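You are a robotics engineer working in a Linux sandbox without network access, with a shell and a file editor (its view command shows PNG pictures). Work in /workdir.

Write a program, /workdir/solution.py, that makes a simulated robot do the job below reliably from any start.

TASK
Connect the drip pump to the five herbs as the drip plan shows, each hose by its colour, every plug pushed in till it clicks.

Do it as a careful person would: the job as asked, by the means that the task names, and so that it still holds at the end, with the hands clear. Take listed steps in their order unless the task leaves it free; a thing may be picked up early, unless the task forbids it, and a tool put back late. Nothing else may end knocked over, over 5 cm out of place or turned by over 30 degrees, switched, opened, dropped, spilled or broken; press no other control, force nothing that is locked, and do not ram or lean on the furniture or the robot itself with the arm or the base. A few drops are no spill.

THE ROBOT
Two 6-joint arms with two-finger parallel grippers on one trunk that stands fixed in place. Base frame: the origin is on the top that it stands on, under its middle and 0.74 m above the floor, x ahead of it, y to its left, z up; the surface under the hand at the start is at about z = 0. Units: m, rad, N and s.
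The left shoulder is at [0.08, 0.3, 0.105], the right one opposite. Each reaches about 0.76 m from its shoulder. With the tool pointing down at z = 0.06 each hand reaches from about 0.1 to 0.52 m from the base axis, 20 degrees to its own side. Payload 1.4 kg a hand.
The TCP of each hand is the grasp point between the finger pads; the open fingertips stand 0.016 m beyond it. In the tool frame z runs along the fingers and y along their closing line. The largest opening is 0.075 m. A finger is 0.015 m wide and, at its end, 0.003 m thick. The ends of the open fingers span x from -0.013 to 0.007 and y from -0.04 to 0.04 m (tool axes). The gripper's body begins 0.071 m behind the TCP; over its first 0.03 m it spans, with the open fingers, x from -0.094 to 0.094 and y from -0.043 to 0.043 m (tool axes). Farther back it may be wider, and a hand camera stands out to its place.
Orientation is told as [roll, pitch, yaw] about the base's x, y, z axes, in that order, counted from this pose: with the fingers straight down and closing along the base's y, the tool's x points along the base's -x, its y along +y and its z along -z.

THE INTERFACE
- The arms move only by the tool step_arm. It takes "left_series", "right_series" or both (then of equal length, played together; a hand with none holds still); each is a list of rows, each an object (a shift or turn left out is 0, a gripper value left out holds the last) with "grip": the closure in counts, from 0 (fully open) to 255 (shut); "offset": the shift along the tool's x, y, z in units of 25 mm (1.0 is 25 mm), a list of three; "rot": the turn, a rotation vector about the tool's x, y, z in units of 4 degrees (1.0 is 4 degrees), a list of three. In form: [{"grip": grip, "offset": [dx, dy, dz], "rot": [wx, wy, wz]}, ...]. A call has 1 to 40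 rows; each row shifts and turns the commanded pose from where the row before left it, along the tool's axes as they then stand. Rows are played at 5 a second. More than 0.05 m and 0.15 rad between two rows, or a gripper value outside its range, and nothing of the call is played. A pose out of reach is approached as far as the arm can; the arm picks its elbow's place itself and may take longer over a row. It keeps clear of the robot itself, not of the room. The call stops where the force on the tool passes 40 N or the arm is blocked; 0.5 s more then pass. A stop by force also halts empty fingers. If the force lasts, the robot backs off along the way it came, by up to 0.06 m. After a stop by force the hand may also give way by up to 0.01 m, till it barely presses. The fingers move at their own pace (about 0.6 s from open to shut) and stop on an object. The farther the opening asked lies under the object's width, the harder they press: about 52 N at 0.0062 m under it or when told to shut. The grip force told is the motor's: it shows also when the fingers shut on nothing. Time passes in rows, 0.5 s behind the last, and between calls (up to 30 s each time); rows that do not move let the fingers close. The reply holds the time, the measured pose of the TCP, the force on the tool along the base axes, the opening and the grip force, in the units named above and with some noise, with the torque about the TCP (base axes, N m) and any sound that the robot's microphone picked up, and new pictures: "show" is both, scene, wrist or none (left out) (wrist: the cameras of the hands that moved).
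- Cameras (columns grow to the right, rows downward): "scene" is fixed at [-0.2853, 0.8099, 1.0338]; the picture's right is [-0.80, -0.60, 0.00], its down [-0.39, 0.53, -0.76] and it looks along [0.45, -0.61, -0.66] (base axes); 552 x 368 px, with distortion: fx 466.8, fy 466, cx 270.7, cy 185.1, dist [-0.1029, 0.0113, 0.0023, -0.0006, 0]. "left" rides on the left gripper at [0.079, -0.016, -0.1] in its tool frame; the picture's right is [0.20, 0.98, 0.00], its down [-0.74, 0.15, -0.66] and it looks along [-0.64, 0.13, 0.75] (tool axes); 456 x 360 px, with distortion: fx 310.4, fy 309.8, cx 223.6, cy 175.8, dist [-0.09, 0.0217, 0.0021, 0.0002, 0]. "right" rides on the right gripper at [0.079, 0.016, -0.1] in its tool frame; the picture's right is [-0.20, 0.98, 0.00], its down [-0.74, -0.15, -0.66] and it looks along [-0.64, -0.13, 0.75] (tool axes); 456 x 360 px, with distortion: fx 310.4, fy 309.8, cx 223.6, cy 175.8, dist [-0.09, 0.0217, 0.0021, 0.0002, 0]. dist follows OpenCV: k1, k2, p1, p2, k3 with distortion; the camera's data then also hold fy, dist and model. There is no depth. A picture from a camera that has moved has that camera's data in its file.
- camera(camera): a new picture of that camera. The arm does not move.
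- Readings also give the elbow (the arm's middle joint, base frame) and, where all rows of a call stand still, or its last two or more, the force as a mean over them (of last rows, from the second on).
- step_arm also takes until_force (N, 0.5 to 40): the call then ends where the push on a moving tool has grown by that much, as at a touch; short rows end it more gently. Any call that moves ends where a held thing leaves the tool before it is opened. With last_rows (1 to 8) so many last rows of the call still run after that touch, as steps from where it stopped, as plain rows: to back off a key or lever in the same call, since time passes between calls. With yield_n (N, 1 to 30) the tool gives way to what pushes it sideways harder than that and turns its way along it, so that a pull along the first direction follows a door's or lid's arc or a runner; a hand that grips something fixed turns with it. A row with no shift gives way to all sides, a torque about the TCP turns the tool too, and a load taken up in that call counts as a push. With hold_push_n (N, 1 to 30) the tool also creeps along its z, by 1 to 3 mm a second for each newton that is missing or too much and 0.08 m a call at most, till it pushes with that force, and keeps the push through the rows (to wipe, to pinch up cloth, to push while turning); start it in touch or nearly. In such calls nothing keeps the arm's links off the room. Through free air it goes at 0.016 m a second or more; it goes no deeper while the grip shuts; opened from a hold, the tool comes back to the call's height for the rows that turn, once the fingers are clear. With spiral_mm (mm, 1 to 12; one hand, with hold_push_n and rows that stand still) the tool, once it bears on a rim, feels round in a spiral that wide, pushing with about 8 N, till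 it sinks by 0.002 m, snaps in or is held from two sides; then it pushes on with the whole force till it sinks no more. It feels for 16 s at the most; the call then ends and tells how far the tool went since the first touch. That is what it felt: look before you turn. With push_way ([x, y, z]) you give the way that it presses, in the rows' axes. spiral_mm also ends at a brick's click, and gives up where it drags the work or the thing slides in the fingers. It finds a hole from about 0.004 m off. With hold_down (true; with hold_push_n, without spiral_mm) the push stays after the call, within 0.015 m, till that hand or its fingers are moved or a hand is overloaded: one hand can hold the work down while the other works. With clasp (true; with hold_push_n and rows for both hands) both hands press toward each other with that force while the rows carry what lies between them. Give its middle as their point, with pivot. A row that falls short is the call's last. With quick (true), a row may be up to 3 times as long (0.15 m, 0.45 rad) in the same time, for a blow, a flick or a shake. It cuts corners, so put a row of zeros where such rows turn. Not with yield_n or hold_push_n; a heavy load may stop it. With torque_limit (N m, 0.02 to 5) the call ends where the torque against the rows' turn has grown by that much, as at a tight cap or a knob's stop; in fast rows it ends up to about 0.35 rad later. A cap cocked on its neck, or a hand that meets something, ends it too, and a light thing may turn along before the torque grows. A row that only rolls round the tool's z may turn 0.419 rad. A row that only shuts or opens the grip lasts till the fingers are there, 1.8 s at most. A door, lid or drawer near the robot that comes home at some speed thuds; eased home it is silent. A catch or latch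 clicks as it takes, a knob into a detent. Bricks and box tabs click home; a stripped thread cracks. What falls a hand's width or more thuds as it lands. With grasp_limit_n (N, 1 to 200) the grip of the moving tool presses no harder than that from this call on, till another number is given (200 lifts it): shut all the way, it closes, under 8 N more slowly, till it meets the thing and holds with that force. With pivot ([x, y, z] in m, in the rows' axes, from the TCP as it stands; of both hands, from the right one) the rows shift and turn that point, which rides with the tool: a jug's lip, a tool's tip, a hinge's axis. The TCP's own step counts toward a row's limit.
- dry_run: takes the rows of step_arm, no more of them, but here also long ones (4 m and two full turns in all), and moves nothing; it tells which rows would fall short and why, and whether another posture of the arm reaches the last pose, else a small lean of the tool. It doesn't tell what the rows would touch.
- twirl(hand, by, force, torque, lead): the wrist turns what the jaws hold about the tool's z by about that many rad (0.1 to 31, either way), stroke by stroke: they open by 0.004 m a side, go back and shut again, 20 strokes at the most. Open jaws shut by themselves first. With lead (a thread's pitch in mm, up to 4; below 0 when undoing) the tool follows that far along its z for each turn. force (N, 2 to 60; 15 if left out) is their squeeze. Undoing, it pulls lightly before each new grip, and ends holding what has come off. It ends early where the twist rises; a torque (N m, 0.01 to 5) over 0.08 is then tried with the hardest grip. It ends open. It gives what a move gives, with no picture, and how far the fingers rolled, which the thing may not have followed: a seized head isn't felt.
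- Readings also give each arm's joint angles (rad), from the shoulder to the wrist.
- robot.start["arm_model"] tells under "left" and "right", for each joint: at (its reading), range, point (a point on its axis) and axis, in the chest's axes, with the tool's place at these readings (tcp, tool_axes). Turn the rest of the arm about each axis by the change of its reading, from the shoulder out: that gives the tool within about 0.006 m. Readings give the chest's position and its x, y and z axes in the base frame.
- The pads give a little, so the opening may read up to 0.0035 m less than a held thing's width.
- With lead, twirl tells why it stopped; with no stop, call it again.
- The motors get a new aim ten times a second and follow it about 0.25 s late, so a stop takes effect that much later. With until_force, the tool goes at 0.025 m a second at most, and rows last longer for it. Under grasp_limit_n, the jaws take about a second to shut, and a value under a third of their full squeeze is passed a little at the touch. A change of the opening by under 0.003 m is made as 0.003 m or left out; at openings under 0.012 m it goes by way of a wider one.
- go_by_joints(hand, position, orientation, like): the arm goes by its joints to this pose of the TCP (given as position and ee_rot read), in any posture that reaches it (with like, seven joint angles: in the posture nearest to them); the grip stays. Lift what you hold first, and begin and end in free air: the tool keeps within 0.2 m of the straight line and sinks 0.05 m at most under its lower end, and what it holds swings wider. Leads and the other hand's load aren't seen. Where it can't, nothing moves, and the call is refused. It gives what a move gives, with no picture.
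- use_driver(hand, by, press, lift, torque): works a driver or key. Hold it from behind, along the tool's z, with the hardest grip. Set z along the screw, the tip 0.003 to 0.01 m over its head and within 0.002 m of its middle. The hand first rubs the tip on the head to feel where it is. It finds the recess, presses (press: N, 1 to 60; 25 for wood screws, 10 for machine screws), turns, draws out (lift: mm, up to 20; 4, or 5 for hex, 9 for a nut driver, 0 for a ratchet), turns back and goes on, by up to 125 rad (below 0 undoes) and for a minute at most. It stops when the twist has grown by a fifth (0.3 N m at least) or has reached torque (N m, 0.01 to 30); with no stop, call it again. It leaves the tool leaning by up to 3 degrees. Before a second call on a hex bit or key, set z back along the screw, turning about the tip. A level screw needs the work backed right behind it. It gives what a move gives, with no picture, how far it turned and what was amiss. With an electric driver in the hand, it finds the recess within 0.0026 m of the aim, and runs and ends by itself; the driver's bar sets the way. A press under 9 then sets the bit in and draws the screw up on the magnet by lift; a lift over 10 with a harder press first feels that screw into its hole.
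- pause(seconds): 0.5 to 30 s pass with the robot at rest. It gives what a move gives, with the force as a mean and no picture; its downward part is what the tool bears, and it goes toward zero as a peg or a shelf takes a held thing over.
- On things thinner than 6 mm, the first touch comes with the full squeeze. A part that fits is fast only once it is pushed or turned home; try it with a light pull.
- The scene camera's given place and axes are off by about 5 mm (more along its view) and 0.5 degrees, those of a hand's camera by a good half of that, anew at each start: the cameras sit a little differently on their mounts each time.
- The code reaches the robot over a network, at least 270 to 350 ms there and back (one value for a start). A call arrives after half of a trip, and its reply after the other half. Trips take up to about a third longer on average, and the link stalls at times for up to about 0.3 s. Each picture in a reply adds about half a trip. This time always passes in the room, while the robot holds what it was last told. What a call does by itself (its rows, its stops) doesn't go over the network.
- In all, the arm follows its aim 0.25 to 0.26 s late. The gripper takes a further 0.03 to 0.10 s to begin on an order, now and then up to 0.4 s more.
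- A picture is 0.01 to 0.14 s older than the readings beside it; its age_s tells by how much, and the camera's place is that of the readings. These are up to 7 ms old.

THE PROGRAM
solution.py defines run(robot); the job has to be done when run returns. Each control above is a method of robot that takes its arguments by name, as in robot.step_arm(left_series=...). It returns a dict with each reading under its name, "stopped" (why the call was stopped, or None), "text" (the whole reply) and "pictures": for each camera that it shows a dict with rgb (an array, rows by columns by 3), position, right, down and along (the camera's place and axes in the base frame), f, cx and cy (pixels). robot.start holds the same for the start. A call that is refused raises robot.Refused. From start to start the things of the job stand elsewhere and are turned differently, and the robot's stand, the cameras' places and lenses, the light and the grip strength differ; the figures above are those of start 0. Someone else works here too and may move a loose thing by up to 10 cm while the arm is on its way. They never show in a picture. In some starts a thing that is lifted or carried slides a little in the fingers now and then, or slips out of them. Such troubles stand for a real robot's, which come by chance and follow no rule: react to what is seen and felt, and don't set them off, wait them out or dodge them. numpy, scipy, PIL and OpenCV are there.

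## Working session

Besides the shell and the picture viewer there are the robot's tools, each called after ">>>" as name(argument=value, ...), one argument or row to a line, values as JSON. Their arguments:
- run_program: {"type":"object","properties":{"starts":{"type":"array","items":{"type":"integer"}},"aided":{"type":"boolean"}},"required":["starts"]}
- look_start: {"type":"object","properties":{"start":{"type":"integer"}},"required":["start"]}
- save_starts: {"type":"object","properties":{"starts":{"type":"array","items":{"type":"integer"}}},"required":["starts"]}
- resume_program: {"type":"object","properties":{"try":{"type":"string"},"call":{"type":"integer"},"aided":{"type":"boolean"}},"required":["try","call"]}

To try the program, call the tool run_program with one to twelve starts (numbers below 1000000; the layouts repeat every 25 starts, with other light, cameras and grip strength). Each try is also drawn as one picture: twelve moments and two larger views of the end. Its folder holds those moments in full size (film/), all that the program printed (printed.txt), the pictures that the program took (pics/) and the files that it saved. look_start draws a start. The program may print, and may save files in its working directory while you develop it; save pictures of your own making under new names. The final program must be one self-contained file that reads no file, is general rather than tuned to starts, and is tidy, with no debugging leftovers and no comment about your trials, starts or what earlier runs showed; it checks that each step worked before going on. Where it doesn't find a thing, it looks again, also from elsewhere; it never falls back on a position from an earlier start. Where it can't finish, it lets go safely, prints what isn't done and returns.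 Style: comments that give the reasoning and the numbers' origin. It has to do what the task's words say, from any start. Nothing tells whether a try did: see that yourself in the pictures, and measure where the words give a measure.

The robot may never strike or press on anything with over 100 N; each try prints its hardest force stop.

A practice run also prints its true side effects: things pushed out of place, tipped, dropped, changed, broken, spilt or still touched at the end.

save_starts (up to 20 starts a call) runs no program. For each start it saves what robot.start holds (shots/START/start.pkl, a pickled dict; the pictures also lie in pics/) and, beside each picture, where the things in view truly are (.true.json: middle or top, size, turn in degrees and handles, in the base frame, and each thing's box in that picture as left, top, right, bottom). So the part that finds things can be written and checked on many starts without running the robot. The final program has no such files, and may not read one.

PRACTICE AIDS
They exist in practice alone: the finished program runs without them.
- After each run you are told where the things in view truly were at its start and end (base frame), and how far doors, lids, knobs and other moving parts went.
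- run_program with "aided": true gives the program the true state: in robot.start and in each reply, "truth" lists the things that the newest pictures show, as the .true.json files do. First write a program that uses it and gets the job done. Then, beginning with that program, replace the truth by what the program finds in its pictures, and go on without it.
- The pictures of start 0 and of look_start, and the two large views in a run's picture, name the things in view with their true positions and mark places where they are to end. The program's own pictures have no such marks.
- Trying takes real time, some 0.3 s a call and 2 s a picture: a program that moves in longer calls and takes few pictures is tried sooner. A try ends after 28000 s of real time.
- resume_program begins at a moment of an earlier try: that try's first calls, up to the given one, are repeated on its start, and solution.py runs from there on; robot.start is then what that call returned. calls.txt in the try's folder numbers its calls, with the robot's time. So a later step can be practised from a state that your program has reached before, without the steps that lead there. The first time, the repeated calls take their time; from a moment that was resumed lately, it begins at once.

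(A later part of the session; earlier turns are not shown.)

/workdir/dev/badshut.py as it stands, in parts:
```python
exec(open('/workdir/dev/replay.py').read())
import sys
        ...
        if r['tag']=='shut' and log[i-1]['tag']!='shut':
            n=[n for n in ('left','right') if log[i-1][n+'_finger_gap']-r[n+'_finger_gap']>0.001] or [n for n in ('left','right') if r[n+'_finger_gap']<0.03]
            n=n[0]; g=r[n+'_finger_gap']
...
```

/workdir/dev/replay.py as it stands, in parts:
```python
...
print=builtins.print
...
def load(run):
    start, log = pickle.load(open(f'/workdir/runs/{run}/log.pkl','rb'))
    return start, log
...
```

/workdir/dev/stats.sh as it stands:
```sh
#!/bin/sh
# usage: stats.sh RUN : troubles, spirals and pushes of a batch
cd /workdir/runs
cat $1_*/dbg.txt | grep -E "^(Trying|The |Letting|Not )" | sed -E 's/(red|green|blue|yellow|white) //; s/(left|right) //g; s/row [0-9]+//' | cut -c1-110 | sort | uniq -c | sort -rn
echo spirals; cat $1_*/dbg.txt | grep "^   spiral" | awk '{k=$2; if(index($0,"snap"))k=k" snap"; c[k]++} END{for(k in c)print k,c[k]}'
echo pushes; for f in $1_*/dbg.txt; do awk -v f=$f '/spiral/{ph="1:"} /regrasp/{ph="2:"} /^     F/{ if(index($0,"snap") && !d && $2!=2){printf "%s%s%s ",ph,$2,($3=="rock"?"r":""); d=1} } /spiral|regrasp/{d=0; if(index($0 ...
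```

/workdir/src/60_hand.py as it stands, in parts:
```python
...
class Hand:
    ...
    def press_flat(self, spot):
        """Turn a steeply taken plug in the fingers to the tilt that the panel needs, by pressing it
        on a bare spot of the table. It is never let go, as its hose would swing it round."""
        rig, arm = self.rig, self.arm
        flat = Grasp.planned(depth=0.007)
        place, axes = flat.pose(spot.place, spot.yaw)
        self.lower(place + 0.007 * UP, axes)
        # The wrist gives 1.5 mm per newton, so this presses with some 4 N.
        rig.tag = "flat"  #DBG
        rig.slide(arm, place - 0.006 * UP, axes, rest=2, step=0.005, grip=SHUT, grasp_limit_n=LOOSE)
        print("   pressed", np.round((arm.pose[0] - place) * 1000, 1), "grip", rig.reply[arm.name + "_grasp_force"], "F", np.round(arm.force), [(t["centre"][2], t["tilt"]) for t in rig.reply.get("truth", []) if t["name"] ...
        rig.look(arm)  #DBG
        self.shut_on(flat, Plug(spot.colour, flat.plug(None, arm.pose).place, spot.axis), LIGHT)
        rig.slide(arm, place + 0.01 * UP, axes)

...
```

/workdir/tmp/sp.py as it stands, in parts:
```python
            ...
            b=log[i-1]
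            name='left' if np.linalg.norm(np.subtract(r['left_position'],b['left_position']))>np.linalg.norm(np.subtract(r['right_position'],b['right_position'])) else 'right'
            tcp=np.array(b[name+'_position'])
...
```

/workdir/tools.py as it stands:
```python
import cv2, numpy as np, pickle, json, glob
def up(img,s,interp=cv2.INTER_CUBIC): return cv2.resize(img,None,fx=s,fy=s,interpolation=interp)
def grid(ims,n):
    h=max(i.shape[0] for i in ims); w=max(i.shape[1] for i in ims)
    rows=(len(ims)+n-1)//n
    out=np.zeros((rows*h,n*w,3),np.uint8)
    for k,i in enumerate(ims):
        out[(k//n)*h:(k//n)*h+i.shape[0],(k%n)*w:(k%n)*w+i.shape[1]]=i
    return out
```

>>> run_program(
  starts=[4,5,6,9,1,3,10,12,13,16],
  aided=true,
)

```text
start 4: the program ran to its end; ended at 2145 s after 1053 calls; force stops 1, the hardest at 51 N; side effects: none; picture: runs/026_start4/film.png
truly, at the start (base frame, m): blue hose middle [0.309, -0.167, 0.006]; blue plug middle [0.188, 0.025, 0.013], turned 25.0 degrees; blue plug middle [0.35, -0.391, 0.008], turned 124.0 degrees; yellow hose middle [0.182, 0.065, 0.004]; yellow plug middle [0.172, 0.299, 0.008], turned 65.0 degrees; yellow plug middle [0.187, -0.17, 0.008], turned 97.0 degrees; red hose middle [0.374, 0.001, 0.004]; red plug middle [0.384, 0.235, 0.008], turned 108.0 degrees; red plug middle [0.365, -0.234, 0.008], turned 17.0 degrees; white hose middle [0.208, -0.089, 0.004]; white plug middle [0.198, -0.324, 0.008], turned 13.0 degrees; green hose middle [0.268, -0.091, 0.004]; green plug middle [0.277, -0.323, 0.008], turned 94.0 degrees
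truly, at the end (base frame, m): blue hose middle [0.321, 0.18, 0.03]; blue plug middle [0.418, 0.33, 0.05], turned -88.0 degrees; blue plug middle [0.419, 0.03, 0.05], turned -92.0 degrees; yellow hose middle [0.313, -0.132, 0.027]; yellow plug middle [0.419, -0.01, 0.05], turned -5.0 degrees; yellow plug middle [0.418, -0.231, 0.05], turned 170.0 degrees; red hose middle [0.321, 0.093, 0.024]; red plug middle [0.419, 0.23, 0.05], turned -11.0 degrees; red plug middle [0.419, -0.05, 0.05], turned -134.0 degrees; white hose middle [0.322, -0.017, 0.035]; white plug middle [0.419, 0.13, 0.05], turned 78.0 degrees; white plug middle [0.417, -0.09, 0.049], turned -149.0 degrees; green hose middle [0.279, -0.211, 0.019]; green plug middle [0.342, -0.097, 0.035], turned 42.0 degrees; green plug middle [0.418, -0.33, 0.049], turned -172.0 degrees
clicked [0, 1, 2, 3, 5, 6, 7, 8, 9] seated [0, 1, 2, 3, 5, 6, 7, 8, 9] t 2144

start 5: the program ran to its end; ended at 1858 s after 1721 calls; force stops 3, the hardest at 45 N; side effects: none; picture: runs/026_start5/film.png
truly, at the start (base frame, m): blue hose middle [0.323, 0.145, 0.004]; blue plug middle [0.318, 0.379, 0.008], turned 39.0 degrees; blue plug middle [0.328, -0.09, 0.008], turned 74.0 degrees; yellow hose middle [0.16, 0.091, 0.004]; yellow plug middle [0.179, 0.325, 0.008], turned 27.0 degrees; yellow plug middle [0.141, -0.143, 0.008], turned 45.0 degrees; red hose middle [0.375, 0.06, 0.004]; red plug middle [0.367, 0.294, 0.008], turned 59.0 degrees; red plug middle [0.384, -0.175, 0.008], turned 57.0 degrees; white hose middle [0.229, -0.031, 0.004]; white plug middle [0.24, 0.204, 0.008], turned 12.0 degrees; white plug middle [0.218, -0.265, 0.008], turned 7.0 degrees; green hose middle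 [0.304, -0.04, 0.006]; green plug middle [0.35, 0.19, 0.008], turned -102.0 degrees; green plug middle [0.277, -0.273, 0.008], turned 161.0 degrees
truly, at the end (base frame, m): blue hose middle [0.322, 0.279, 0.03]; blue plug middle [0.419, 0.43, 0.05], turned -10.0 degrees; blue plug middle [0.419, 0.13, 0.05], turned -162.0 degrees; yellow hose middle [0.242, -0.012, 0.016]; yellow plug middle [0.133, 0.188, 0.008], turned 19.0 degrees; yellow plug middle [0.419, -0.13, 0.05], turned 166.0 degrees; red hose middle [0.35, 0.151, 0.038]; red plug middle [0.419, 0.329, 0.05], turned -34.0 degrees; red plug middle [0.418, 0.049, 0.05], turned -89.0 degrees; white hose middle [0.306, 0.118, 0.032]; white plug middle [0.418, 0.23, 0.049], turned 25.0 degrees; white plug middle [0.418, 0.01, 0.05], turned -131.0 degrees; green hose middle [0.321, -0.097, 0.025]; green plug middle [0.419, -0.029, 0.05], turned 80.0 degrees; green plug middle [0.419, -0.229, 0.05], turned 162.0 degrees
clicked [0, 2, 3, 4, 5, 6, 7, 8, 9] seated [0, 2, 3, 4, 5, 6, 7, 8, 9] t 1857

start 6: the program ran to its end; ended at 1129 s after 517 calls; force stops 2, the hardest at 40 N; side effects: none; picture: runs/026_start6/film.png
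truly, at the start (base frame, m): blue hose middle [0.282, -0.056, 0.004]; blue plug middle [0.273, 0.178, 0.008], turned 44.0 degrees; blue plug middle [0.292, -0.291, 0.008], turned 41.0 degrees; yellow hose middle [0.159, 0.092, 0.004]; yellow plug middle [0.165, 0.326, 0.008], turned 30.0 degrees; yellow plug middle [0.153, -0.143, 0.008], turned 48.0 degrees; red hose middle [0.378, -0.035, 0.004]; red plug middle [0.365, 0.199, 0.008], turned 167.0 degrees; red plug middle [0.372, -0.269, 0.008], turned 60.0 degrees; white hose middle [0.233, -0.1, 0.004]; white plug middle [0.208, 0.133, 0.008], turned 21.0 degrees; white plug middle [0.257, -0.333, 0.008], turned 15.0 degrees; green hose middle [0.336, 0.073, 0.005]; green plug middle [0.28, 0.299, 0.008], turned 19.0 degrees; green plug middle [0.417, -0.147, 0.009], turned -68.0 degrees
truly, at the end (base frame, m): blue hose middle [0.322, 0.229, 0.03]; blue plug middle [0.419, 0.38, 0.05], turned 38.0 degrees; yellow hose middle [0.307, -0.071, 0.032]; yellow plug middle [0.419, -0.18, 0.05], turned -179.0 degrees; red hose middle [0.32, 0.14, 0.026]; red plug middle [0.418, 0.28, 0.05], turned 3.0 degrees; white hose middle [0.308, 0.068, 0.028]; white plug middle [0.419, -0.04, 0.05], turned -77.0 degrees; green hose middle [0.304, -0.179, 0.029]; green plug middle [0.419, -0.08, 0.05], turned -90.0 degrees; green plug middle [0.418, -0.28, 0.05], turned -90.0 degrees
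clicked [0, 1, 2, 3, 4, 5, 6, 7, 8, 9] seated [0, 1, 2, 3, 4, 5, 6, 7, 8, 9] t 1128

start 9: the program ran to its end; ended at 1087 s after 566 calls; force stops 2, the hardest at 52 N; side effects: none; picture: runs/026_start9/film.png
truly, at the start (base frame, m): blue hose middle [0.387, 0.185, 0.004]; blue plug middle [0.402, 0.419, 0.008], turned 36.0 degrees; yellow hose middle [0.176, 0.169, 0.004]; yellow plug middle [0.156, 0.403, 0.008], turned 37.0 degrees; red hose middle [0.346, 0.0, 0.004]; red plug middle [0.336, 0.234, 0.008], turned 112.0 degrees; white hose middle [0.24, -0.021, 0.004]; green hose middle [0.292, 0.045, 0.004]; green plug middle [0.302, 0.279, 0.008], turned 5.0 degrees
truly, at the end (base frame, m): blue hose middle [0.327, 0.328, 0.039]; blue plug middle [0.419, 0.48, 0.05], turned 89.0 degrees; yellow hose middle [0.313, 0.038, 0.033]; red hose middle [0.328, 0.234, 0.029]; red plug middle [0.419, 0.38, 0.05], turned 46.0 degrees; white hose middle [0.321, 0.142, 0.032]; green hose middle [0.31, -0.057, 0.028]
clicked [0, 1, 2, 3, 4, 5, 6, 7, 8, 9] seated [0, 1, 2, 3, 4, 5, 6, 7, 8, 9] t 1087

start 1: the program ran to its end; ended at 1159 s after 544 calls; force stops 1, the hardest at 40 N; side effects: none; picture: runs/026_start1/film.png
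truly, at the start (base frame, m): blue hose middle [0.296, -0.087, 0.006]; blue plug middle [0.273, 0.145, 0.008], turned 2.0 degrees; blue plug middle [0.346, -0.316, 0.008], turned -166.0 degrees; yellow hose middle [0.177, 0.143, 0.006]; yellow plug middle [0.257, 0.364, 0.008], turned -22.0 degrees; yellow plug middle [0.091, -0.075, 0.008], turned 158.0 degrees; red hose middle [0.331, -0.059, 0.004]; red plug middle [0.374, 0.171, 0.008], turned 108.0 degrees; red plug middle [0.273, -0.286, 0.008], turned 51.0 degrees; white hose middle [0.197, 0.007, 0.004]; white plug middle [0.234, -0.224, 0.008], turned 26.0 degrees; green hose middle [0.339, 0.084, 0.006]; green plug middle [0.308, 0.315, 0.008], turned 3.0 degrees; green plug middle [0.411, -0.137, 0.008], turned -69.0 degrees
truly, at the end (base frame, m): blue hose middle [0.326, 0.236, 0.035]; blue plug middle [0.418, 0.38, 0.05], turned 90.0 degrees; blue plug middle [0.418, 0.08, 0.05], turned 88.0 degrees; yellow hose middle [0.308, -0.07, 0.028]; yellow plug middle [0.418, 0.04, 0.05], turned -31.0 degrees; yellow plug middle [0.418, -0.18, 0.05], turned 175.0 degrees; red hose middle [0.339, 0.157, 0.034]; red plug middle [0.419, 0.28, 0.05], turned -26.0 degrees; red plug middle [0.418, 0.001, 0.05], turned -98.0 degrees; white hose middle [0.308, 0.068, 0.031]; white plug middle [0.419, 0.18, 0.05], turned 47.0 degrees; white plug middle [0.419, -0.04, 0.05], turned 26.0 degrees; green hose middle [0.305, -0.182, 0.026]; green plug middle [0.419, -0.08, 0.05], turned -88.0 degrees; green plug middle [0.419, -0.28, 0.05], turned 180.0 degrees
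clicked [0, 1, 2, 3, 4, 5, 6, 7, 8, 9] seated [0, 1, 2, 3, 4, 5, 6, 7, 8, 9] t 1158

start 3: the program ran to its end; ended at 812 s after 406 calls; force stops 0; side effects: none; picture: runs/026_start3/film.png
truly, at the start (base frame, m): blue hose middle [0.289, 0.034, 0.004]; blue plug middle [0.293, 0.268, 0.008], turned 60.0 degrees; blue plug middle [0.286, -0.201, 0.008], turned 47.0 degrees; yellow hose middle [0.181, 0.044, 0.004]; yellow plug middle [0.225, 0.275, 0.008], turned 21.0 degrees; yellow plug middle [0.139, -0.187, 0.008], turned 39.0 degrees; red hose middle [0.348, 0.067, 0.006]; red plug middle [0.381, 0.297, 0.008], turned 125.0 degrees; red plug middle [0.265, -0.148, 0.008], turned -124.0 degrees; white hose middle [0.21, -0.152, 0.004]; white plug middle [0.226, 0.082, 0.008], turned 11.0 degrees; white plug middle [0.194, -0.386, 0.008], turned 5.0 degrees; green hose middle [0.338, -0.1, 0.004]; green plug middle [0.374, -0.332, 0.008], turned 45.0 degrees
truly, at the end (base frame, m): blue hose middle [0.322, 0.179, 0.03]; blue plug middle [0.419, 0.33, 0.05], turned 15.0 degrees; yellow hose middle [0.308, -0.118, 0.031]; yellow plug middle [0.419, -0.23, 0.05], turned 177.0 degrees; red hose middle [0.35, 0.05, 0.038]; red plug middle [0.419, 0.229, 0.05], turned -12.0 degrees; white hose middle [0.307, 0.018, 0.03]; white plug middle [0.418, 0.13, 0.05], turned 36.0 degrees; green hose middle [0.322, -0.196, 0.025]; green plug middle [0.419, -0.329, 0.05], turned 162.0 degrees
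clicked [0, 1, 2, 3, 4, 5, 6, 7, 8, 9] seated [0, 1, 2, 3, 4, 5, 6, 7, 8, 9] t 811

start 10: the program ran to its end; ended at 880 s after 437 calls; force stops 0; side effects: none; picture: runs/026_start10/film.png
truly, at the start (base frame, m): blue hose middle [0.28, -0.016, 0.004]; blue plug middle [0.306, 0.217, 0.008], turned 23.0 degrees; yellow hose middle [0.235, 0.106, 0.006]; yellow plug middle [0.293, 0.333, 0.008], turned 155.0 degrees; yellow plug middle [0.173, -0.12, 0.008], turned -68.0 degrees; red hose middle [0.388, 0.07, 0.004]; red plug middle [0.386, 0.304, 0.008], turned 110.0 degrees; red plug middle [0.392, -0.165, 0.008], turned 18.0 degrees; white hose middle [0.221, 0.078, 0.004]; white plug middle [0.231, 0.312, 0.008], turned 10.0 degrees; white plug middle [0.241, -0.155, 0.008], turned 25.0 degrees; green hose middle [0.319, 0.097, 0.004]; green plug middle [0.347, 0.329, 0.008], turned 0.0 degrees; green plug middle [0.29, -0.136, 0.008], turned 5.0 degrees
truly, at the end (base frame, m): blue hose middle [0.322, 0.228, 0.031]; blue plug middle [0.418, 0.38, 0.05], turned 28.0 degrees; blue plug middle [0.419, 0.08, 0.05], turned 176.0 degrees; yellow hose middle [0.309, -0.069, 0.026]; yellow plug middle [0.419, 0.04, 0.05], turned -20.0 degrees; yellow plug middle [0.419, -0.18, 0.05], turned -142.0 degrees; red hose middle [0.344, 0.105, 0.036]; red plug middle [0.418, 0.279, 0.05], turned 93.0 degrees; red plug middle [0.419, -0.001, 0.05], turned 93.0 degrees; white hose middle [0.308, 0.068, 0.03]; white plug middle [0.419, 0.18, 0.05], turned 8.0 degrees; white plug middle [0.419, -0.04, 0.05], turned -9.0 degrees; green hose middle [0.324, -0.145, 0.025]; green plug middle [0.419, -0.079, 0.05], turned 92.0 degrees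; green plug middle [0.419, -0.28, 0.05], turned 163.0 degrees
clicked [0, 1, 2, 3, 4, 5, 6, 7, 8, 9] seated [0, 1, 2, 3, 4, 5, 6, 7, 8, 9] t 880

start 12: the program ran to its end; ended at 892 s after 447 calls; force stops 2, the hardest at 59 N; side effects: none; picture: runs/026_start12/film.png
truly, at the start (base frame, m): blue hose middle [0.251, -0.118, 0.004]; blue plug middle [0.259, 0.116, 0.008], turned 38.0 degrees; blue plug middle [0.244, -0.353, 0.008], turned 36.0 degrees; yellow hose middle [0.34, -0.072, 0.004]; yellow plug middle [0.366, 0.159, 0.008], turned 125.0 degrees; yellow plug middle [0.29, -0.301, 0.008], turned 68.0 degrees; red hose middle [0.385, 0.047, 0.004]; red plug middle [0.383, 0.281, 0.008], turned 150.0 degrees; red plug middle [0.388, -0.188, 0.008], turned 0.0 degrees; white hose middle [0.235, 0.078, 0.004]; white plug middle [0.244, 0.312, 0.008], turned 13.0 degrees; white plug middle [0.225, -0.156, 0.008], turned 7.0 degrees; green hose middle [0.328, -0.039, 0.006]; green plug middle [0.307, 0.192, 0.008], turned -1.0 degrees; green plug middle [0.408, -0.256, 0.008], turned -65.0 degrees
truly, at the end (base frame, m): blue hose middle [0.321, 0.23, 0.029]; blue plug middle [0.418, 0.38, 0.05], turned -88.0 degrees; yellow hose middle [0.309, -0.07, 0.027]; yellow plug middle [0.419, -0.18, 0.05], turned 165.0 degrees; red hose middle [0.319, 0.141, 0.03]; red plug middle [0.419, 0.28, 0.05], turned 90.0 degrees; white hose middle [0.308, 0.067, 0.03]; white plug middle [0.419, 0.18, 0.05], turned -19.0 degrees; green hose middle [0.305, -0.185, 0.025]; green plug middle [0.419, -0.28, 0.05], turned 173.0 degrees
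clicked [0, 1, 2, 3, 4, 5, 6, 7, 8, 9] seated [0, 1, 2, 3, 4, 5, 6, 7, 8, 9] t 892

start 13: the program ran to its end; ended at 973 s after 466 calls; force stops 0; side effects: none; picture: runs/026_start13/film.png
truly, at the start (base frame, m): blue hose middle [0.336, -0.132, 0.004]; blue plug middle [0.278, 0.095, 0.008], turned 104.0 degrees; blue plug middle [0.395, -0.359, 0.008], turned 47.0 degrees; yellow hose middle [0.182, -0.016, 0.004]; yellow plug middle [0.19, -0.25, 0.008], turned 52.0 degrees; red hose middle [0.379, -0.016, 0.004]; red plug middle [0.371, 0.218, 0.008], turned 39.0 degrees; red plug middle [0.393, -0.25, 0.008], turned 47.0 degrees; white hose middle [0.251, 0.071, 0.004]; white plug middle [0.262, 0.306, 0.008], turned 12.0 degrees; white plug middle [0.24, -0.163, 0.008], turned 6.0 degrees; green hose middle [0.337, 0.112, 0.004]; green plug middle [0.364, 0.345, 0.008], turned 21.0 degrees; green plug middle [0.308, -0.121, 0.008], turned -97.0 degrees
truly, at the end (base frame, m): blue hose middle [0.323, 0.229, 0.029]; blue plug middle [0.419, 0.38, 0.05], turned -34.0 degrees; blue plug middle [0.419, 0.08, 0.05], turned -113.0 degrees; yellow hose middle [0.307, -0.069, 0.032]; yellow plug middle [0.419, 0.04, 0.05], turned -176.0 degrees; yellow plug middle [0.419, -0.18, 0.05], turned 153.0 degrees; red hose middle [0.32, 0.137, 0.024]; red plug middle [0.419, 0.28, 0.05], turned 8.0 degrees; red plug middle [0.419, 0.0, 0.05], turned -174.0 degrees; white plug middle [0.419, 0.18, 0.05], turned -4.0 degrees; white plug middle [0.419, -0.04, 0.05], turned -95.0 degrees; green hose middle [0.312, -0.152, 0.029]; green plug middle [0.418, -0.079, 0.05], turned -90.0 degrees; green plug middle [0.418, -0.28, 0.05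], turned 179.0 degrees
clicked [0, 1, 2, 3, 4, 5, 6, 7, 8, 9] seated [0, 1, 2, 3, 4, 5, 6, 7, 8, 9] t 972

start 16: the program ran to its end; ended at 1123 s after 571 calls; force stops 1, the hardest at 48 N; side effects: none; picture: runs/026_start16/film.png
truly, at the start (base frame, m): blue hose middle [0.253, 0.077, 0.006]; blue plug middle [0.23, 0.31, 0.008], turned 51.0 degrees; blue plug middle [0.276, -0.156, 0.008], turned 162.0 degrees; yellow hose middle [0.15, -0.037, 0.004]; yellow plug middle [0.124, 0.196, 0.008], turned 38.0 degrees; yellow plug middle [0.177, -0.27, 0.008], turned 56.0 degrees; red hose middle [0.362, 0.115, 0.004]; red plug middle [0.353, 0.349, 0.008], turned 111.0 degrees; red plug middle [0.371, -0.119, 0.008], turned 20.0 degrees; white hose middle [0.252, 0.078, 0.004]; white plug middle [0.285, 0.309, 0.008], turned 93.0 degrees; white plug middle [0.218, -0.154, 0.008], turned 17.0 degrees; green hose middle [0.331, 0.036, 0.004]; green plug middle [0.339, 0.271, 0.008], turned 5.0 degrees; green plug middle [0.323, -0.198, 0.008], turned 10.0 degrees
truly, at the end (base frame, m): blue hose middle [0.321, 0.229, 0.031]; blue plug middle [0.419, 0.38, 0.05], turned -4.0 degrees; blue plug middle [0.418, 0.08, 0.05], turned -44.0 degrees; yellow hose middle [0.307, -0.066, 0.033]; yellow plug middle [0.419, 0.04, 0.051], turned -133.0 degrees; yellow plug middle [0.418, -0.18, 0.05], turned -169.0 degrees; red hose middle [0.373, 0.105, 0.038]; red plug middle [0.419, 0.279, 0.05], turned 91.0 degrees; red plug middle [0.419, 0.0, 0.05], turned -95.0 degrees; white hose middle [0.342, 0.066, 0.05]; white plug middle [0.419, 0.179, 0.05], turned 84.0 degrees; white plug middle [0.418, -0.041, 0.05], turned -120.0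 degrees; green hose middle [0.305, -0.181, 0.025]; green plug middle [0.419, -0.08, 0.05], turned -5.0 degrees; green plug middle [0.419, -0.28, 0.05], turned -157.0 degrees
clicked [0, 1, 2, 3, 4, 5, 6, 7, 8, 9] seated [0, 1, 2, 3, 4, 5, 6, 7, 8, 9] t 1123
```

```bash
cd /workdir && cp -r src old/src_026 && bash dev/stats.sh 026 | cut -c1-170; python tmp/sp.py 026; cat runs/026_*/dbg.txt | grep "pressed" | head -12 | cut -c1-150
```

```text
     28 Trying again: the fingers did not close on the hose alone.
     17 Trying again: the fingers did not close on the plug alone.
      4 Trying again: the plug sits badly in the fingers.
      3 Trying again: the plug is not where it was seen.
      2 Trying again: the plug has dropped out of its socket.
      2 Trying again: the plug does not find its hole.
      2 Trying again: the arm stopped in  (hand): the force on the tool passed its limit at 45 N (the readings are fro
      1 Trying again: the plug does not lie where it can be taken like this.
      1 Trying again: the arm stopped in  (hand): the held thing the tool; the commanded pose is now the measuone.
      1 Trying again: the arm stopped in  (hand): the force on the tool passed its limit at 52 N (the readings are fro
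      1 Trying again: the arm stopped in  (hand): the force on the tool passed its limit at 51 N (the readings are fro
      1 Trying again: the arm stopped in  (hand): the force on the tool passed its limit at 48 N (the readings are fro
      1 Trying again: the arm stopped in  (hand): the force on the tool passed its limit at 47 N (the readings are fro
      1 Trying again: the arm stopped in  (hand): the force on the tool passed its limit at 44 N (the readings are fro
      1 Trying again: the arm stopped in  (hand): the force on the tool passed its limit at 40 N (the readings are fro
      1 Trying again: the arm stopped in  (hand): the arm was blocked; the commanded pose is now the measuone.
      1 The hand could not be lifted: the arm fell short of its goal.
spirals
sank 57
None 36
stopped 4
sank snap 27
pushes
1:21 1:21r 1:21r S 1:16r 2:22 S 1:21 1:21r 1:16r  026_start1/dbg.txt
S 1:21 S 1:21r S 1:21r 1:16r 1:16r S 1:21r  026_start10/dbg.txt
1:21 S S 1:21 1:21 S S 2:17r 1:21r 1:21r  026_start12/dbg.txt
1:21r 1:21 2:26r 1:21 S 1:16r S 1:21r 1:21r 1:16r  026_start13/dbg.txt
S 1:21 1:21r 1:21r 2:22r 1:21r 1:16r 2:11 2:17r 1:21  026_start16/dbg.txt
1:21r 1:21 S 1:16r S 1:16r 1:16 1:16r S 1:16r  026_start3/dbg.txt
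S 1:16r 2:22r 1:16r 1:16r 1:16r 1:16r S 1:21r  026_start4/dbg.txt
S 1:16r S 1:21r 2:22r S S S S  026_start5/dbg.txt
S 2:17r 1:16r 1:21 2:26r 2:17r 1:16r 1:21r S 1:21r  026_start6/dbg.txt
1:21 2:26r S 1:21 2:22r 1:21 2:30r 1:21r 1:16r 1:21r  026_start9/dbg.txt
026_start1 80 no truth
026_start5 177 no truth
gap -14:0/1 -13:1/1 -12:1/4 -11:4/8 -10:7/8 -9:11/14 -8:19/23 -7:18/20 -6:14/17 -5:9/10 -4:8/9 -3:1/2 -2:1/1 0:2/2 1:2/2
y -3:3/7 -2:12/16 -1:21/21 0:26/32 1:24/27 2:10/16 3:2/3
z -2:0/1 -1:9/11 0:14/18 1:20/22 2:23/30 3:14/16 4:10/11 5:4/7 6:2/3 7:2/2 8:0/1
tilt -3:3/4 -2:1/1 -1:2/4 0:29/34 1:20/26 2:8/11 3:8/9 4:6/8 5:9/12 6:6/6 7:2/2 8:1/1 9:2/3 14:1/1
tip z (tilt up) -2:2/2 -1:7/11 0:13/16 1:13/15 2:20/25 3:8/9 4:13/14 5:9/12 6:5/8 7:2/2 8:2/2 9:3/3 10:0/2 12:1/1
   pressed [-0.3 -3.5 -0.4] grip 4.9 F [-9.  0. 18.] [(0.009, 87)]
   pressed [ 1.4  2.  -1.5] grip 4.9 F [-6. -4. 18.] [(0.009, 95)]
   pressed [-2.9  0.8 -0.3] grip 4.8 F [ -1. -10.  25.] [(0.008, 90)]
   pressed [ 1.9 -3.6 -0.8] grip 4.3 F [-1.  1.  6.] [(0.008, 90)]
   pressed [-3.6 -0.8 -1. ] grip 5.3 F [-9.  9. 30.] [(0.009, 93)]
   pressed [-0.1  0.7 -1.9] grip 1.0 F [-6. -7. 20.] [(0.008, 90)]
   pressed [-10.3   0.8   0. ] grip 4.5 F [-3. 11. 31.] [(0.009, 92)]
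   pressed [-1.9  0.6 -1.1] grip 1.7 F [-1. -3. 10.] [(0.008, 91)]
   pressed [-4.4 -0.5 -0.5] grip 4.3 F [-4. -3. 14.] [(0.009, 95)]
   pressed [-5.1 -2.4 -0.9] grip 4.7 F [-9. 11. 28.] [(0.009, 93)]
   pressed [-8.3 -0.8 -1.1] grip 4.0 F [ -4. -11.  27.] [(0.008, 90)]
   pressed [-0.9 -0.8 -1.2] grip 3.5 F [-8.  6. 21.] [(0.008, 89)]
```

```bash
cd /workdir && awk '/^socket 4 green/{p=1} /^socket [^4]/{p=0} p' runs/026_start4/dbg.txt | grep -vE "^(     F|      settle|   (expect|ring|now|seen|near|miss|fit|pressed|out lag|no route|tight))" | cut -c1-150 | head -70; echo ------; awk '/^socket 1 yellow/{p=1} /^socket [^1]/{p=0} p' runs/026_start5/dbg.txt | grep -vE "^(     F|      settle|   (expect|ring|now|seen|near|miss|fit|pressed|out lag|no route|tight))" | cut -c1-150 | uniq -c | head -50
```

```text
socket 4 green t 516
  tug left green [271.   1.   3.] yaw -104 pitch 0.0 q 0.00 seat [-0.4  0.  14.9] tilt 15.0 skew 0.0 roll 0
  tug left green [266. -33.   3.] yaw -90 pitch -0.0 q 0.00 seat [-0.4  0.  14.9] tilt 15.0 skew 0.0 roll 0
   gap 0.0122 to green [180. -90.   8.] yaw -90 pitch 0.0 q 0.00
Trying again: the fingers did not close on the green hose alone.
  tug left green [273.   3.   3.] yaw -103 pitch 0.0 q 0.00 seat [-0.4  0.  14.9] tilt 15.0 skew 0.0 roll 0
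  tug left green [268. -38.   3.] yaw -87 pitch -0.0 q 0.00 seat [-0.4  0.  14.9] tilt 15.0 skew 0.0 roll 0
   gap 0.0111 to green [ 180. -105.    8.] yaw -90 pitch 0.0 q 0.00
Trying again: the fingers did not close on the green hose alone.
  found green [284.  47.   8.] yaw 96 pitch 0.0 q 0.00 match 0.52 0.74 0.01 moved 49
  take right seat [-1.3  0.  16. ] tilt 41.0 skew 0.0 roll 0 onward None t 730
Trying again: the green plug is not where it was seen.
  tug left green [273.  -9.   3.] yaw -101 pitch 0.0 q 0.00 seat [-0.4  0.  14.9] tilt 15.0 skew 0.0 roll 0
  tug left green [270. -38.   3.] yaw -87 pitch -0.0 q 0.00 seat [-0.4  0.  14.9] tilt 15.0 skew 0.0 roll 0
   gap 0.0126 to green [180. -90.   8.] yaw -90 pitch 0.0 q 0.00
Trying again: the fingers did not close on the green hose alone.
  tug left green [275.  -6.   3.] yaw -101 pitch 0.0 q 0.00 seat [-0.4  0.  14.9] tilt 15.0 skew 0.0 roll 0
  tug left green [271. -41.   3.] yaw -86 pitch -0.0 q 0.00 seat [-0.4  0.  14.9] tilt 15.0 skew 0.0 roll 0
   gap 0.013 to green [ 180. -105.    8.] yaw -90 pitch 0.0 q 0.00
Trying again: the fingers did not close on the green hose alone.
  tug left green [275.  -2.   3.] yaw -102 pitch 0.0 q 0.00 seat [-0.4  0.  14.9] tilt 15.0 skew 0.0 roll 0
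  tug left green [271. -43.   3.] yaw -86 pitch -0.0 q 0.00 seat [-0.4  0.  14.9] tilt 15.0 skew 0.0 roll 0
   gap 0.0095 to green [ 180. -105.    8.] yaw -90 pitch 0.0 q 0.00
Trying again: the fingers did not close on the green hose alone.
  tug left green [273.  -6.   3.] yaw -102 pitch 0.0 q 0.00 seat [-0.4  0.  14.9] tilt 15.0 skew 0.0 roll 0
  tug left green [268. -37.   3.] yaw -88 pitch -0.0 q 0.00 seat [-0.4  0.  14.9] tilt 15.0 skew 0.0 roll 0
   gap 0.013 to green [ 180. -105.    8.] yaw -90 pitch 0.0 q 0.00
Trying again: the fingers did not close on the green hose alone.
  tug left green [271.  -9.   3.] yaw -103 pitch 0.0 q 0.00 seat [-0.4  0.  14.9] tilt 15.0 skew 0.0 roll 0
  tug left green [266. -34.   3.] yaw -90 pitch -0.0 q 0.00 seat [-0.4  0.  14.9] tilt 15.0 skew 0.0 roll 0
   gap 0.0111 to green [180. -90.   8.] yaw -90 pitch 0.0 q 0.00
Trying again: the fingers did not close on the green hose alone.
socket 4 green t 1862
  tug left green [271.  -3.   3.] yaw -106 pitch 0.0 q 0.00 seat [-0.4  0.  14.9] tilt 15.0 skew 0.0 roll 0
  tug left green [264. -27.   3.] yaw -97 pitch -0.0 q 0.00 seat [-0.4  0.  14.9] tilt 15.0 skew 0.0 roll 0
   gap 0.0073 to green [180. -75.   8.] yaw -105 pitch 0.0 q 0.00
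  found green [262.   0.   8.] yaw 70 pitch 0.0 q 0.00 match 0.63 0.79 0.35 moved 46
  take right seat [-1.3  0.  16. ] tilt 41.0 skew 0.0 roll 0 onward None t 1969
Trying again: the right arm stopped in row 5 (right hand): the force on the tool passed its limit at 51 N (the readings are from after the stop); the 
  found green [345. -46.   8.] yaw 32 pitch 0.0 q 0.00 match 0.97 0.43 0.66 moved 29
  take right seat [ 0.3  0.  17.8] tilt 41.0 skew 0.0 roll 0 onward green [345. -60.   8.] yaw 30 pitch 0.0 q 0.00 t 2002
   slid? q 0.33 -> 0.35 [-5.  -1.8 -5.3]
   in hand seat [-1.   0.2 16.1] tilt 41.7 skew -0.5 roll 0 q 0.33 turned -8.3 q 0.36 ERR [24. -1. -8.] pitch -19.4
Trying again: the green plug sits badly in the fingers.
  found green [353. -96.   8.] yaw -13 pitch 0.0 q 0.00 match 0.97 0.59 0.67 moved 25
  take right seat [-1.3  0.  16. ] tilt 41.0 skew 0.0 roll 0 onward None t 2042
Trying again: the right arm stopped in row 1 (right hand): the held thing left the tool; the commanded pose is now the measured one.
  found green [350. -94.   8.] yaw -12 pitch 0.0 q 0.00 match 0.98 0.63 0.74 moved 5
  take right seat [-0.4  0.  15.8] tilt 22.0 skew 0.0 roll 0 onward green [ 345. -120.    8.] yaw -15 pitch 0.0 q 0.00 t 2062
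Trying again: the green plug does not lie where it can be taken like this.
  found green [351. -94.   8.] yaw -12 pitch 0.0 q 0.00 match 0.98 0.64 0.60 moved 1
  tug right green [ 297. -307.    3.] yaw -47 pitch -0.0 q 0.00 seat [-0.4  0.  14.9] tilt 15.0 skew 0.0 roll 0
   gap 0.0206 to green [ 270. -345.    8.] yaw -45 pitch 0.0 q 0.00
Trying again: the fingers did not close on the green hose alone.
  found green [352. -88.   8.] yaw -9 pitch 0.0 q 0.00 match 0.97 0.47 0.57 moved 5
  take right seat [-0.4  0.  15.8] tilt 22.0 skew 0.0 roll 0 onward green [ 345. -120.    8.] yaw -15 pitch 0.0 q 0.00 t 2094
Trying again: the green plug is not where it was seen.
  found green [353. -90.   8.] yaw -9 pitch 0.0 q 0.00 match 0.97 0.46 0.66 moved 2
  take right seat [-1.3  0.  16. ] tilt 41.0 skew 0.0 roll 0 onward None t 2100
Trying again: the green plug is not where it was seen.
------
      1 socket 1 yellow t 976
      4    not admitted find
      1   found yellow [127. 192.   8.] yaw 111 pitch 0.0 q 0.00 match 0.93 0.73 0.66 moved 93
     56    not admitted find
      1   tug right yellow [152. 140.   3.] yaw 106 pitch -0.0 q 0.00 seat [-0.4  0.  14.9] tilt 15.0 skew 0.0 roll 0
      1    gap 0.0212 to yellow [180.  90.   8.] yaw 105 pitch 0.0 q 0.00
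      1 Trying again: the fingers did not close on the yellow hose alone.
      4    not admitted find
      1   found yellow [126. 191.   8.] yaw 111 pitch 0.0 q 0.00 match 0.92 0.70 0.59 moved 2
     52    not admitted find
      1   tug right yellow [152. 142.   3.] yaw 106 pitch -0.0 q 0.00 seat [-0.4  0.  14.9] tilt 15.0 skew 0.0 roll 0
      1    gap 0.022 to yellow [180.  90.   8.] yaw 105 pitch 0.0 q 0.00
      1 Trying again: the fingers did not close on the yellow hose alone.
      4    not admitted find
      1   found yellow [126. 191.   8.] yaw 111 pitch 0.0 q 0.00 match 0.92 0.71 0.59 moved 0
     56    not admitted find
      1   tug right yellow [152. 139.   3.] yaw 105 pitch -0.0 q 0.00 seat [-0.4  0.  14.9] tilt 15.0 skew 0.0 roll 0
      1    gap 0.0186 to yellow [180.  75.   8.] yaw 105 pitch 0.0 q 0.00
      1 Trying again: the fingers did not close on the yellow hose alone.
      4    not admitted find
      1   found yellow [125. 191.   8.] yaw 111 pitch 0.0 q 0.00 match 0.92 0.72 0.63 moved 0
     52    not admitted find
      1   tug right yellow [151. 144.   3.] yaw 107 pitch -0.0 q 0.00 seat [-0.4  0.  14.9] tilt 15.0 skew 0.0 roll 0
      1    gap 0.022 to yellow [180.  90.   8.] yaw 105 pitch 0.0 q 0.00
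      1 Trying again: the fingers did not close on the yellow hose alone.
      4    not admitted find
      1   found yellow [126. 191.   8.] yaw 111 pitch 0.0 q 0.00 match 0.92 0.70 0.58 moved 0
     56    not admitted find
      1   tug right yellow [152. 138.   3.] yaw 106 pitch -0.0 q 0.00 seat [-0.4  0.  14.9] tilt 15.0 skew 0.0 roll 0
      1    gap 0.018 to yellow [180.  75.   8.] yaw 105 pitch 0.0 q 0.00
      1 Trying again: the fingers did not close on the yellow hose alone.
      4    not admitted find
      1   found yellow [126. 191.   8.] yaw 111 pitch 0.0 q 0.00 match 0.92 0.70 0.59 moved 0
     52    not admitted find
      1   tug right yellow [152. 138.   3.] yaw 105 pitch -0.0 q 0.00 seat [-0.4  0.  14.9] tilt 15.0 skew 0.0 roll 0
      1    gap 0.019 to yellow [180.  75.   8.] yaw 105 pitch 0.0 q 0.00
      1 Trying again: the fingers did not close on the yellow hose alone.
      4    not admitted find
      1   found yellow [126. 191.   8.] yaw 111 pitch 0.0 q 0.00 match 0.92 0.70 0.58 moved 0
     56    not admitted find
      1   tug right yellow [150. 146.   3.] yaw 107 pitch -0.0 q 0.00 seat [-0.4  0.  14.9] tilt 15.0 skew 0.0 roll 0
      1    gap 0.0196 to yellow [180.  90.   8.] yaw 105 pitch 0.0 q 0.00
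      1 Trying again: the fingers did not close on the yellow hose alone.
      4    not admitted find
      1   found yellow [126. 191.   8.] yaw 111 pitch 0.0 q 0.00 match 0.92 0.72 0.67 moved 1
     52    not admitted find
      1   tug right yellow [150. 146.   3.] yaw 107 pitch -0.0 q 0.00 seat [-0.4  0.  14.9] tilt 15.0 skew 0.0 roll 0
      1    gap 0.0194 to yellow [180.  90.   8.] yaw 105 pitch 0.0 q 0.00
      1 Trying again: the fingers did not close on the yellow hose alone.
      1   check 9 green [ 410. -228.   50.] yaw -0 pitch -0.3 q 0.60 out 0.3 share 0.91 ERR [1. 1. 0.] pitch -1.3
```

```bash
cd /workdir && cat runs/026_*/dbg.txt | grep -B1 "did not close on the .* plug" | grep gap | awk '{printf "%s ",$2}'; echo; python - <<'EOF'
exec(open('/workdir/dev/replay.py').read())
for run in ['026_start5','026_start1','026_start9','026_start16','026_start6','026_start13']:
    start,log=load(run)
    out=[]
    for i,r in enumerate(log[1:-1],1):
        for n in ('left','right'):
            g0,g1,g2=[x[n+'_finger_gap'] for x in log[i-1:i+2]]
            if r['tag'] in('shut','hose') and g0>0.0215 and g0<0.03 and r['time']-log[i-1]['time']>0.8 and np.linalg.norm(np.subtract(r[n+'_position'],log[i-1][n+'_position']))<0.003 and abs(g1-g0)>0.0006:
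                out.append('%s:%.1f(%.1fs,%.0fN)>%.1f'%(r['tag'][0],g1*1000,r['time']-log[i-1]['time'],r[n+'_grasp_force'],g2*1000))
    print(run,' '.join(out[:22]))
EOF
cat dev/badshut.py
```

```text
0.0183 0.0187 0.0187 0.0052 0.0181 0.0 0.0074 0.0 0.0191 0.0189 0.0191 0.0183 0.0208 0.022 0.0204 0.0212 0.0 
026_start5 s:16.0(1.8s,10N)>15.8 s:16.0(1.6s,7N)>16.0 s:15.2(1.6s,10N)>15.2 s:15.4(1.8s,12N)>15.2 s:15.2(1.6s,11N)>15.2 s:15.0(1.7s,52N)>14.8 s:16.0(1.4s,6N)>16.0 s:20.8(5.8s,5N)>23.2 s:22.0(5.8s,5N)>15.2 s:20.4(5.8s,8N)>23.2 s:21.2(5.8s,5N)>15.4 h:5.2(4.3s,5N)>5.2 s:15.2(2.2s,11N)>15.2 s:15.2(1.4s,5N)>15.2 s:15.2(2.1s,11N)>15.0 s:15.6(2.1s,10N)>15.6 h:21.2(5.8s,5N)>75.0 h:22.0(5.8s,5N)>74.4 h:18.6(5.8s,5N)>22.4 h:22.0(5.8s,4N)>75.0 h:18.0(5.8s,5N)>23.0 h:19.0(5.9s,4N)>23.2
026_start1 s:16.1(1.4s,10N)>16.1 s:16.5(1.5s,5N)>16.3 s:15.8(1.4s,11N)>15.8 s:15.8(1.5s,9N)>15.6 s:15.4(1.6s,9N)>15.4 s:15.2(1.7s,7N)>15.2 s:15.2(1.5s,7N)>15.2 s:16.1(1.5s,7N)>15.4 s:14.5(1.7s,55N)>14.5 s:18.3(5.8s,7N)>23.1 s:18.7(5.9s,7N)>22.7 h:20.2(5.8s,4N)>23.3 s:18.7(5.8s,6N)>22.7 s:16.1(5.8s,5N)>15.4 s:15.2(1.6s,8N)>15.2 s:15.0(1.7s,12N)>15.0 s:14.7(1.6s,12N)>14.7 s:15.2(1.6s,8N)>15.2 s:15.4(2.2s,7N)>15.4
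026_start9 s:16.2(2.1s,6N)>16.2 s:15.0(1.7s,54N)>14.9 s:15.8(1.4s,10N)>15.8 s:15.8(2.1s,6N)>15.8 s:15.6(1.4s,6N)>15.5 s:15.4(1.6s,9N)>15.4 s:14.6(1.6s,54N)>14.6 s:15.1(1.7s,11N)>15.1 s:15.7(2.1s,7N)>15.7 s:15.8(1.6s,11N)>15.8 s:14.8(1.6s,54N)>14.6 s:15.1(1.8s,10N)>15.0 s:15.0(1.5s,12N)>15.0 s:15.8(1.4s,11N)>15.8 s:0.0(1.6s,41N)>23.0 s:15.6(5.8s,6N)>15.4
026_start16 s:15.8(2.1s,7N)>15.8 s:15.8(1.7s,13N)>16.0 s:15.3(1.7s,12N)>15.1 s:15.5(2.3s,7N)>15.5 s:16.0(2.2s,7N)>16.0 s:14.9(1.6s,12N)>14.9 s:14.8(1.9s,59N)>14.8 s:15.3(2.2s,8N)>15.3 s:15.5(2.2s,7N)>15.5 s:15.3(2.4s,7N)>15.5 s:14.6(1.9s,59N)>14.6 s:15.8(1.5s,8N)>15.8 s:15.5(2.2s,8N)>15.5 s:14.4(1.9s,59N)>14.4 s:15.5(2.2s,7N)>15.5
026_start6 h:20.5(5.9s,2N)>23.6 h:5.3(3.0s,6N)>5.3 s:16.0(1.9s,5N)>16.0 s:15.6(1.5s,9N)>15.6 s:14.4(1.9s,58N)>14.4 s:16.0(2.2s,7N)>16.0 s:15.6(1.7s,5N)>15.6 s:15.2(2.0s,11N)>15.2 s:15.6(2.2s,7N)>15.6 s:16.0(1.8s,11N)>16.0 s:14.4(2.0s,58N)>14.4 s:15.2(2.2s,8N)>15.2 s:14.4(1.9s,58N)>14.4 s:15.6(1.9s,7N)>15.6 s:15.2(1.8s,9N)>15.2 s:15.2(2.3s,7N)>15.2 s:15.2(1.8s,10N)>15.2 s:15.2(2.2s,8N)>15.2 s:15.2(2.3s,7N)>15.2
026_start13 s:15.4(1.6s,7N)>15.4 s:15.3(1.8s,6N)>15.3 s:15.6(2.2s,10N)>15.6 s:15.9(2.2s,10N)>15.9 s:14.9(1.8s,50N)>14.9 s:15.1(1.7s,7N)>15.1 s:15.4(1.7s,6N)>15.4 s:15.1(1.6s,8N)>15.1 s:16.1(1.7s,12N)>15.9 s:15.0(1.7s,11N)>15.0 s:0.0(2.6s,34N)>22.6 s:15.3(1.6s,12N)>15.3 s:15.0(1.6s,10N)>15.0
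exec(open('/workdir/dev/replay.py').read())
import sys
ims=[]
for run in sorted(glob.glob('/workdir/runs/'+sys.argv[1]+'_*')):
    run=os.path.basename(run); start,log=load(run)
    for i,r in enumerate(log):
        if r['tag']=='shut' and log[i-1]['tag']!='shut':
            n=[n for n in ('left','right') if log[i-1][n+'_finger_gap']-r[n+'_finger_gap']>0.001] or [n for n in ('left','right') if r[n+'_finger_gap']<0.03]
            n=n[0]; g=r[n+'_finger_gap']
            if not 0.0125<g<0.0175:
                j=max(j for j in range(i) if n in log[j]['pictures'])
                v=view_of(start,log[j],n)
                im,o=crop_at(v,v.tool[0]-0.012*UP,75,70,2)
                print(run,i,'t%.0f'%r['time'],n,g,log[j]['tag'],i-j)
                ims.append(label(im,f"{run[9:]} t{r['time']:.0f} g{g*1000:.1f} {log[j]['tag']}"))
save('p',grid(ims,4))
```

View /workdir/runs/026_start4/film.png

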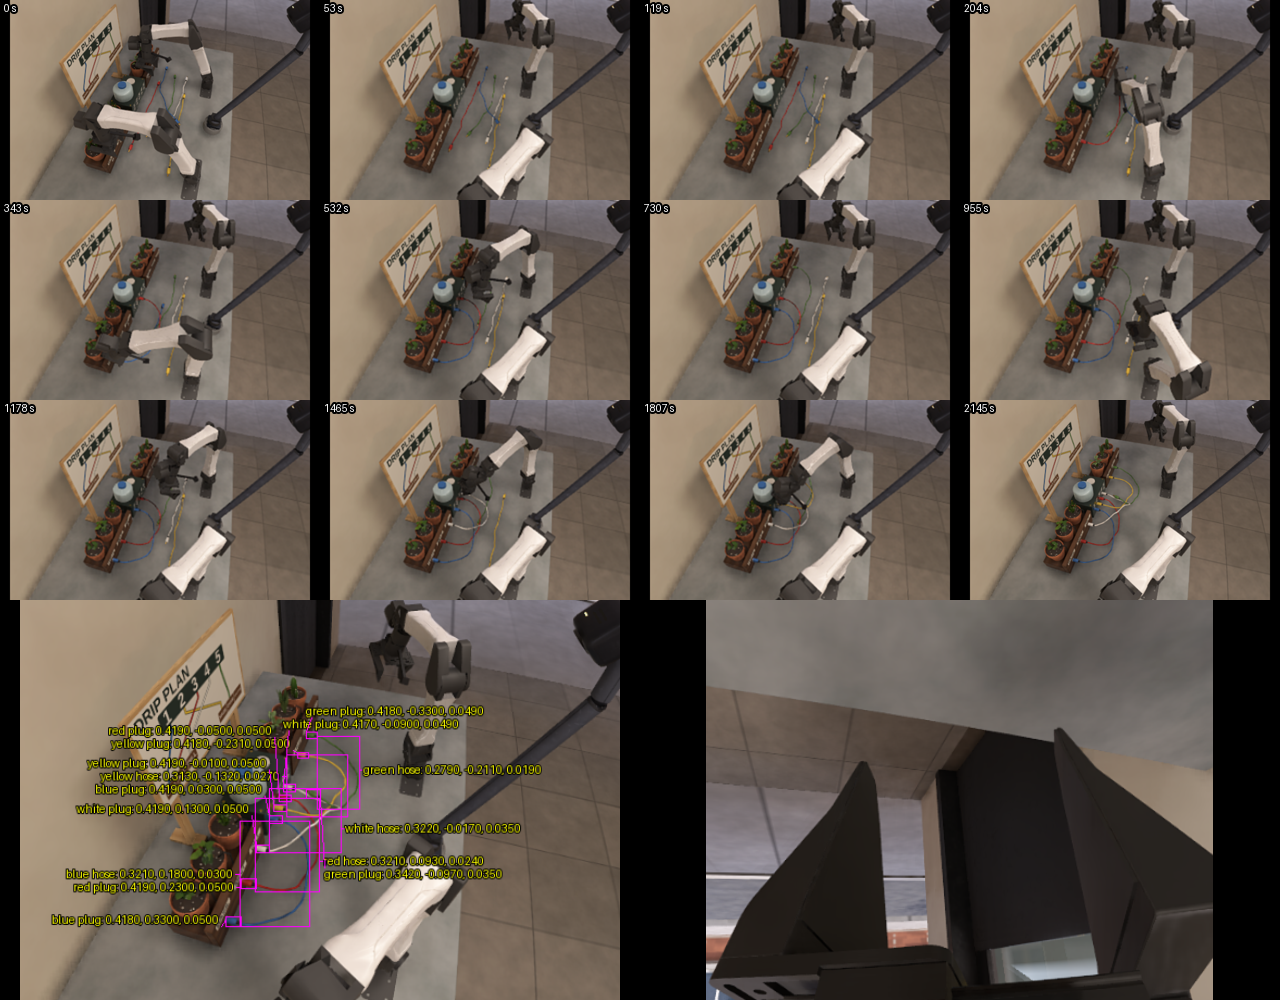

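```bash
cd /workdir && cat > dev/inhand.py <<'EOF'
import glob,re,sys,numpy as np
rows={}
for f in sorted(glob.glob('/workdir/runs/%s_*/dbg.txt'%sys.argv[1])):
    kind=None; L=open(f).read().splitlines()
    for i,l in enumerate(L):
        if l.startswith('  take'):
            m=re.search(r'tilt (\S+) skew \S+ roll (\S+)',l); kind='direct' if 'onward None' in l else 'press %s r%s'%(m[1],m[2].lstrip('-')); first=True; pr=None
        if l.startswith('   pressed'):
            m=re.search(r'\((\S+), (\d+)\)',l); pr=int(m[2])-90 if m else None
        if l.startswith('   in hand') and first:
            first=False
            m=re.search(r'ERR \[\s*(\S+)\s+(\S+)\s+(\S+?)\s*\] pitch (\S+)',l); t=re.search(r'turned (\S+)',l)
            nxt=[x for x in L[i+1:i+40] if x.startswith(('   in hand','socket','Trying','  check'))][:1]
            ok=not nxt or nxt[0].startswith(('socket','  check'))
            rows.setdefault(kind,[]).append('%s%s/%s/%.0f%s'%('' if ok else '*',m[1].rstrip('.') if m else '?',m[3].rstrip('.') if m else '?',-float(m[4]) if m else 0,'' if pr is None else '(%d)'%pr))
for k,v in rows.items(): print(k,len(v),'failed first try',sum(x[0]=='*' for x in v)); print('   ',' '.join(v))
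EOF
echo "along err / z err / true pitch minus believed (pitch on table)"; python dev/inhand.py 026; python dev/badshut.py 026 >/dev/null
```

```text
along err / z err / true pitch minus believed (pitch on table)
press 22.0 r22 4 failed first try 2
    *3/1/-2(-3) 2/-2/5(0) *2/1/0(0) -4/2/0(0)
direct 58 failed first try 14
    *-5/2/1 4/-2/1 *3/-5/14 7/0/-0 2/-1/0 0/-0/0 5/-0/1 4/-1/1 6/-2/2 3/0/0 6/-2/1 5/-1/1 2/-1/1 *10/0/-8 4/-1/3 6/-1/2 4/-1/0 5/-2/-1 *1/-1/-0 1/0/1 5/-1/1 -3/-0/2 3/-1/1 6/-0/-1 2/-0/0 *9/-2/1 6/-0/-0 6/-2/3 8/-2/2 *5/2/-1 5/-1/1 8/-1/0 2/0/1 *3/-1/1 5/-1/3 -4/1/3 4/1/0 *9/-2/-1 4/0/-0 5/-0/1 6/0/-0 6/-5/7 *-4/2/2 *3/1/0 *3/-1/1 5/-2/0 4/-0/-0 *1/-1/1 3/-2/4 1/1/-0 4/-2/1 4/-0/-0 *5/-0/-0 9/-1/2 *-2/2/0 2/0/-1 5/1/0 3/-1/2
press 7.3 r12 5 failed first try 0
    6/-2/5(5) 1/-0/1(1) 8/-4/5(5) 2/0/-0(0) 1/0/2(2)
press 22.0 r0 26 failed first try 3
    9/-1/1(0) 4/-4/9(0) 6/-2/3(3) 7/-3/3(2) 5/-4/5(1) 6/-3/3(3) 5/-3/5(0) 7/-2/0(0) 1/-2/0(0) *1/-6/20(10) 10/-3/5(4) 8/-2/3(3) 2/-1/1(0) 6/-0/1(0) 8/-2/2(2) 9/-4/5(4) 5/-0/1(0) 6/-3/5(5) 7/-1/1(1) 5/-2/1(1) 5/-0/1(0) 3/-0/-3(-4) *9/-3/5(4) 7/-3/3(2) *6/-4/4(4) 10/-3/6(5)
press 7.3 r0 4 failed first try 0
    6/-3/5(5) 6/-4/9(8) 7/-4/6(6) 8/-4/6(5)
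press 41.0 r12 2 failed first try 2
    *4/-0/0(-1) *5/-0/1(0)
press 22.0 r12 6 failed first try 0
    3/-0/0(0) 2/2/-3(-3) 3/1/0(0) 1/0/1(0) 3/1/-0(0) 4/1/-2(-2)
press 41.0 r0 1 failed first try 1
    *24/-8/19(2)Traceback (most recent call last):
  File "/workdir/dev/badshut.py", line 13, in <module>
    im,o=crop_at(v,v.tool[0]-0.012*UP,75,70,2)
         ~~~~~~~^^^^^^^^^^^^^^^^^^^^^^^^^^^^^^
  File "<string>", line 31, in crop_at
TypeError: unsupported operand type(s) for /: 'int' and 'NoneType'
```

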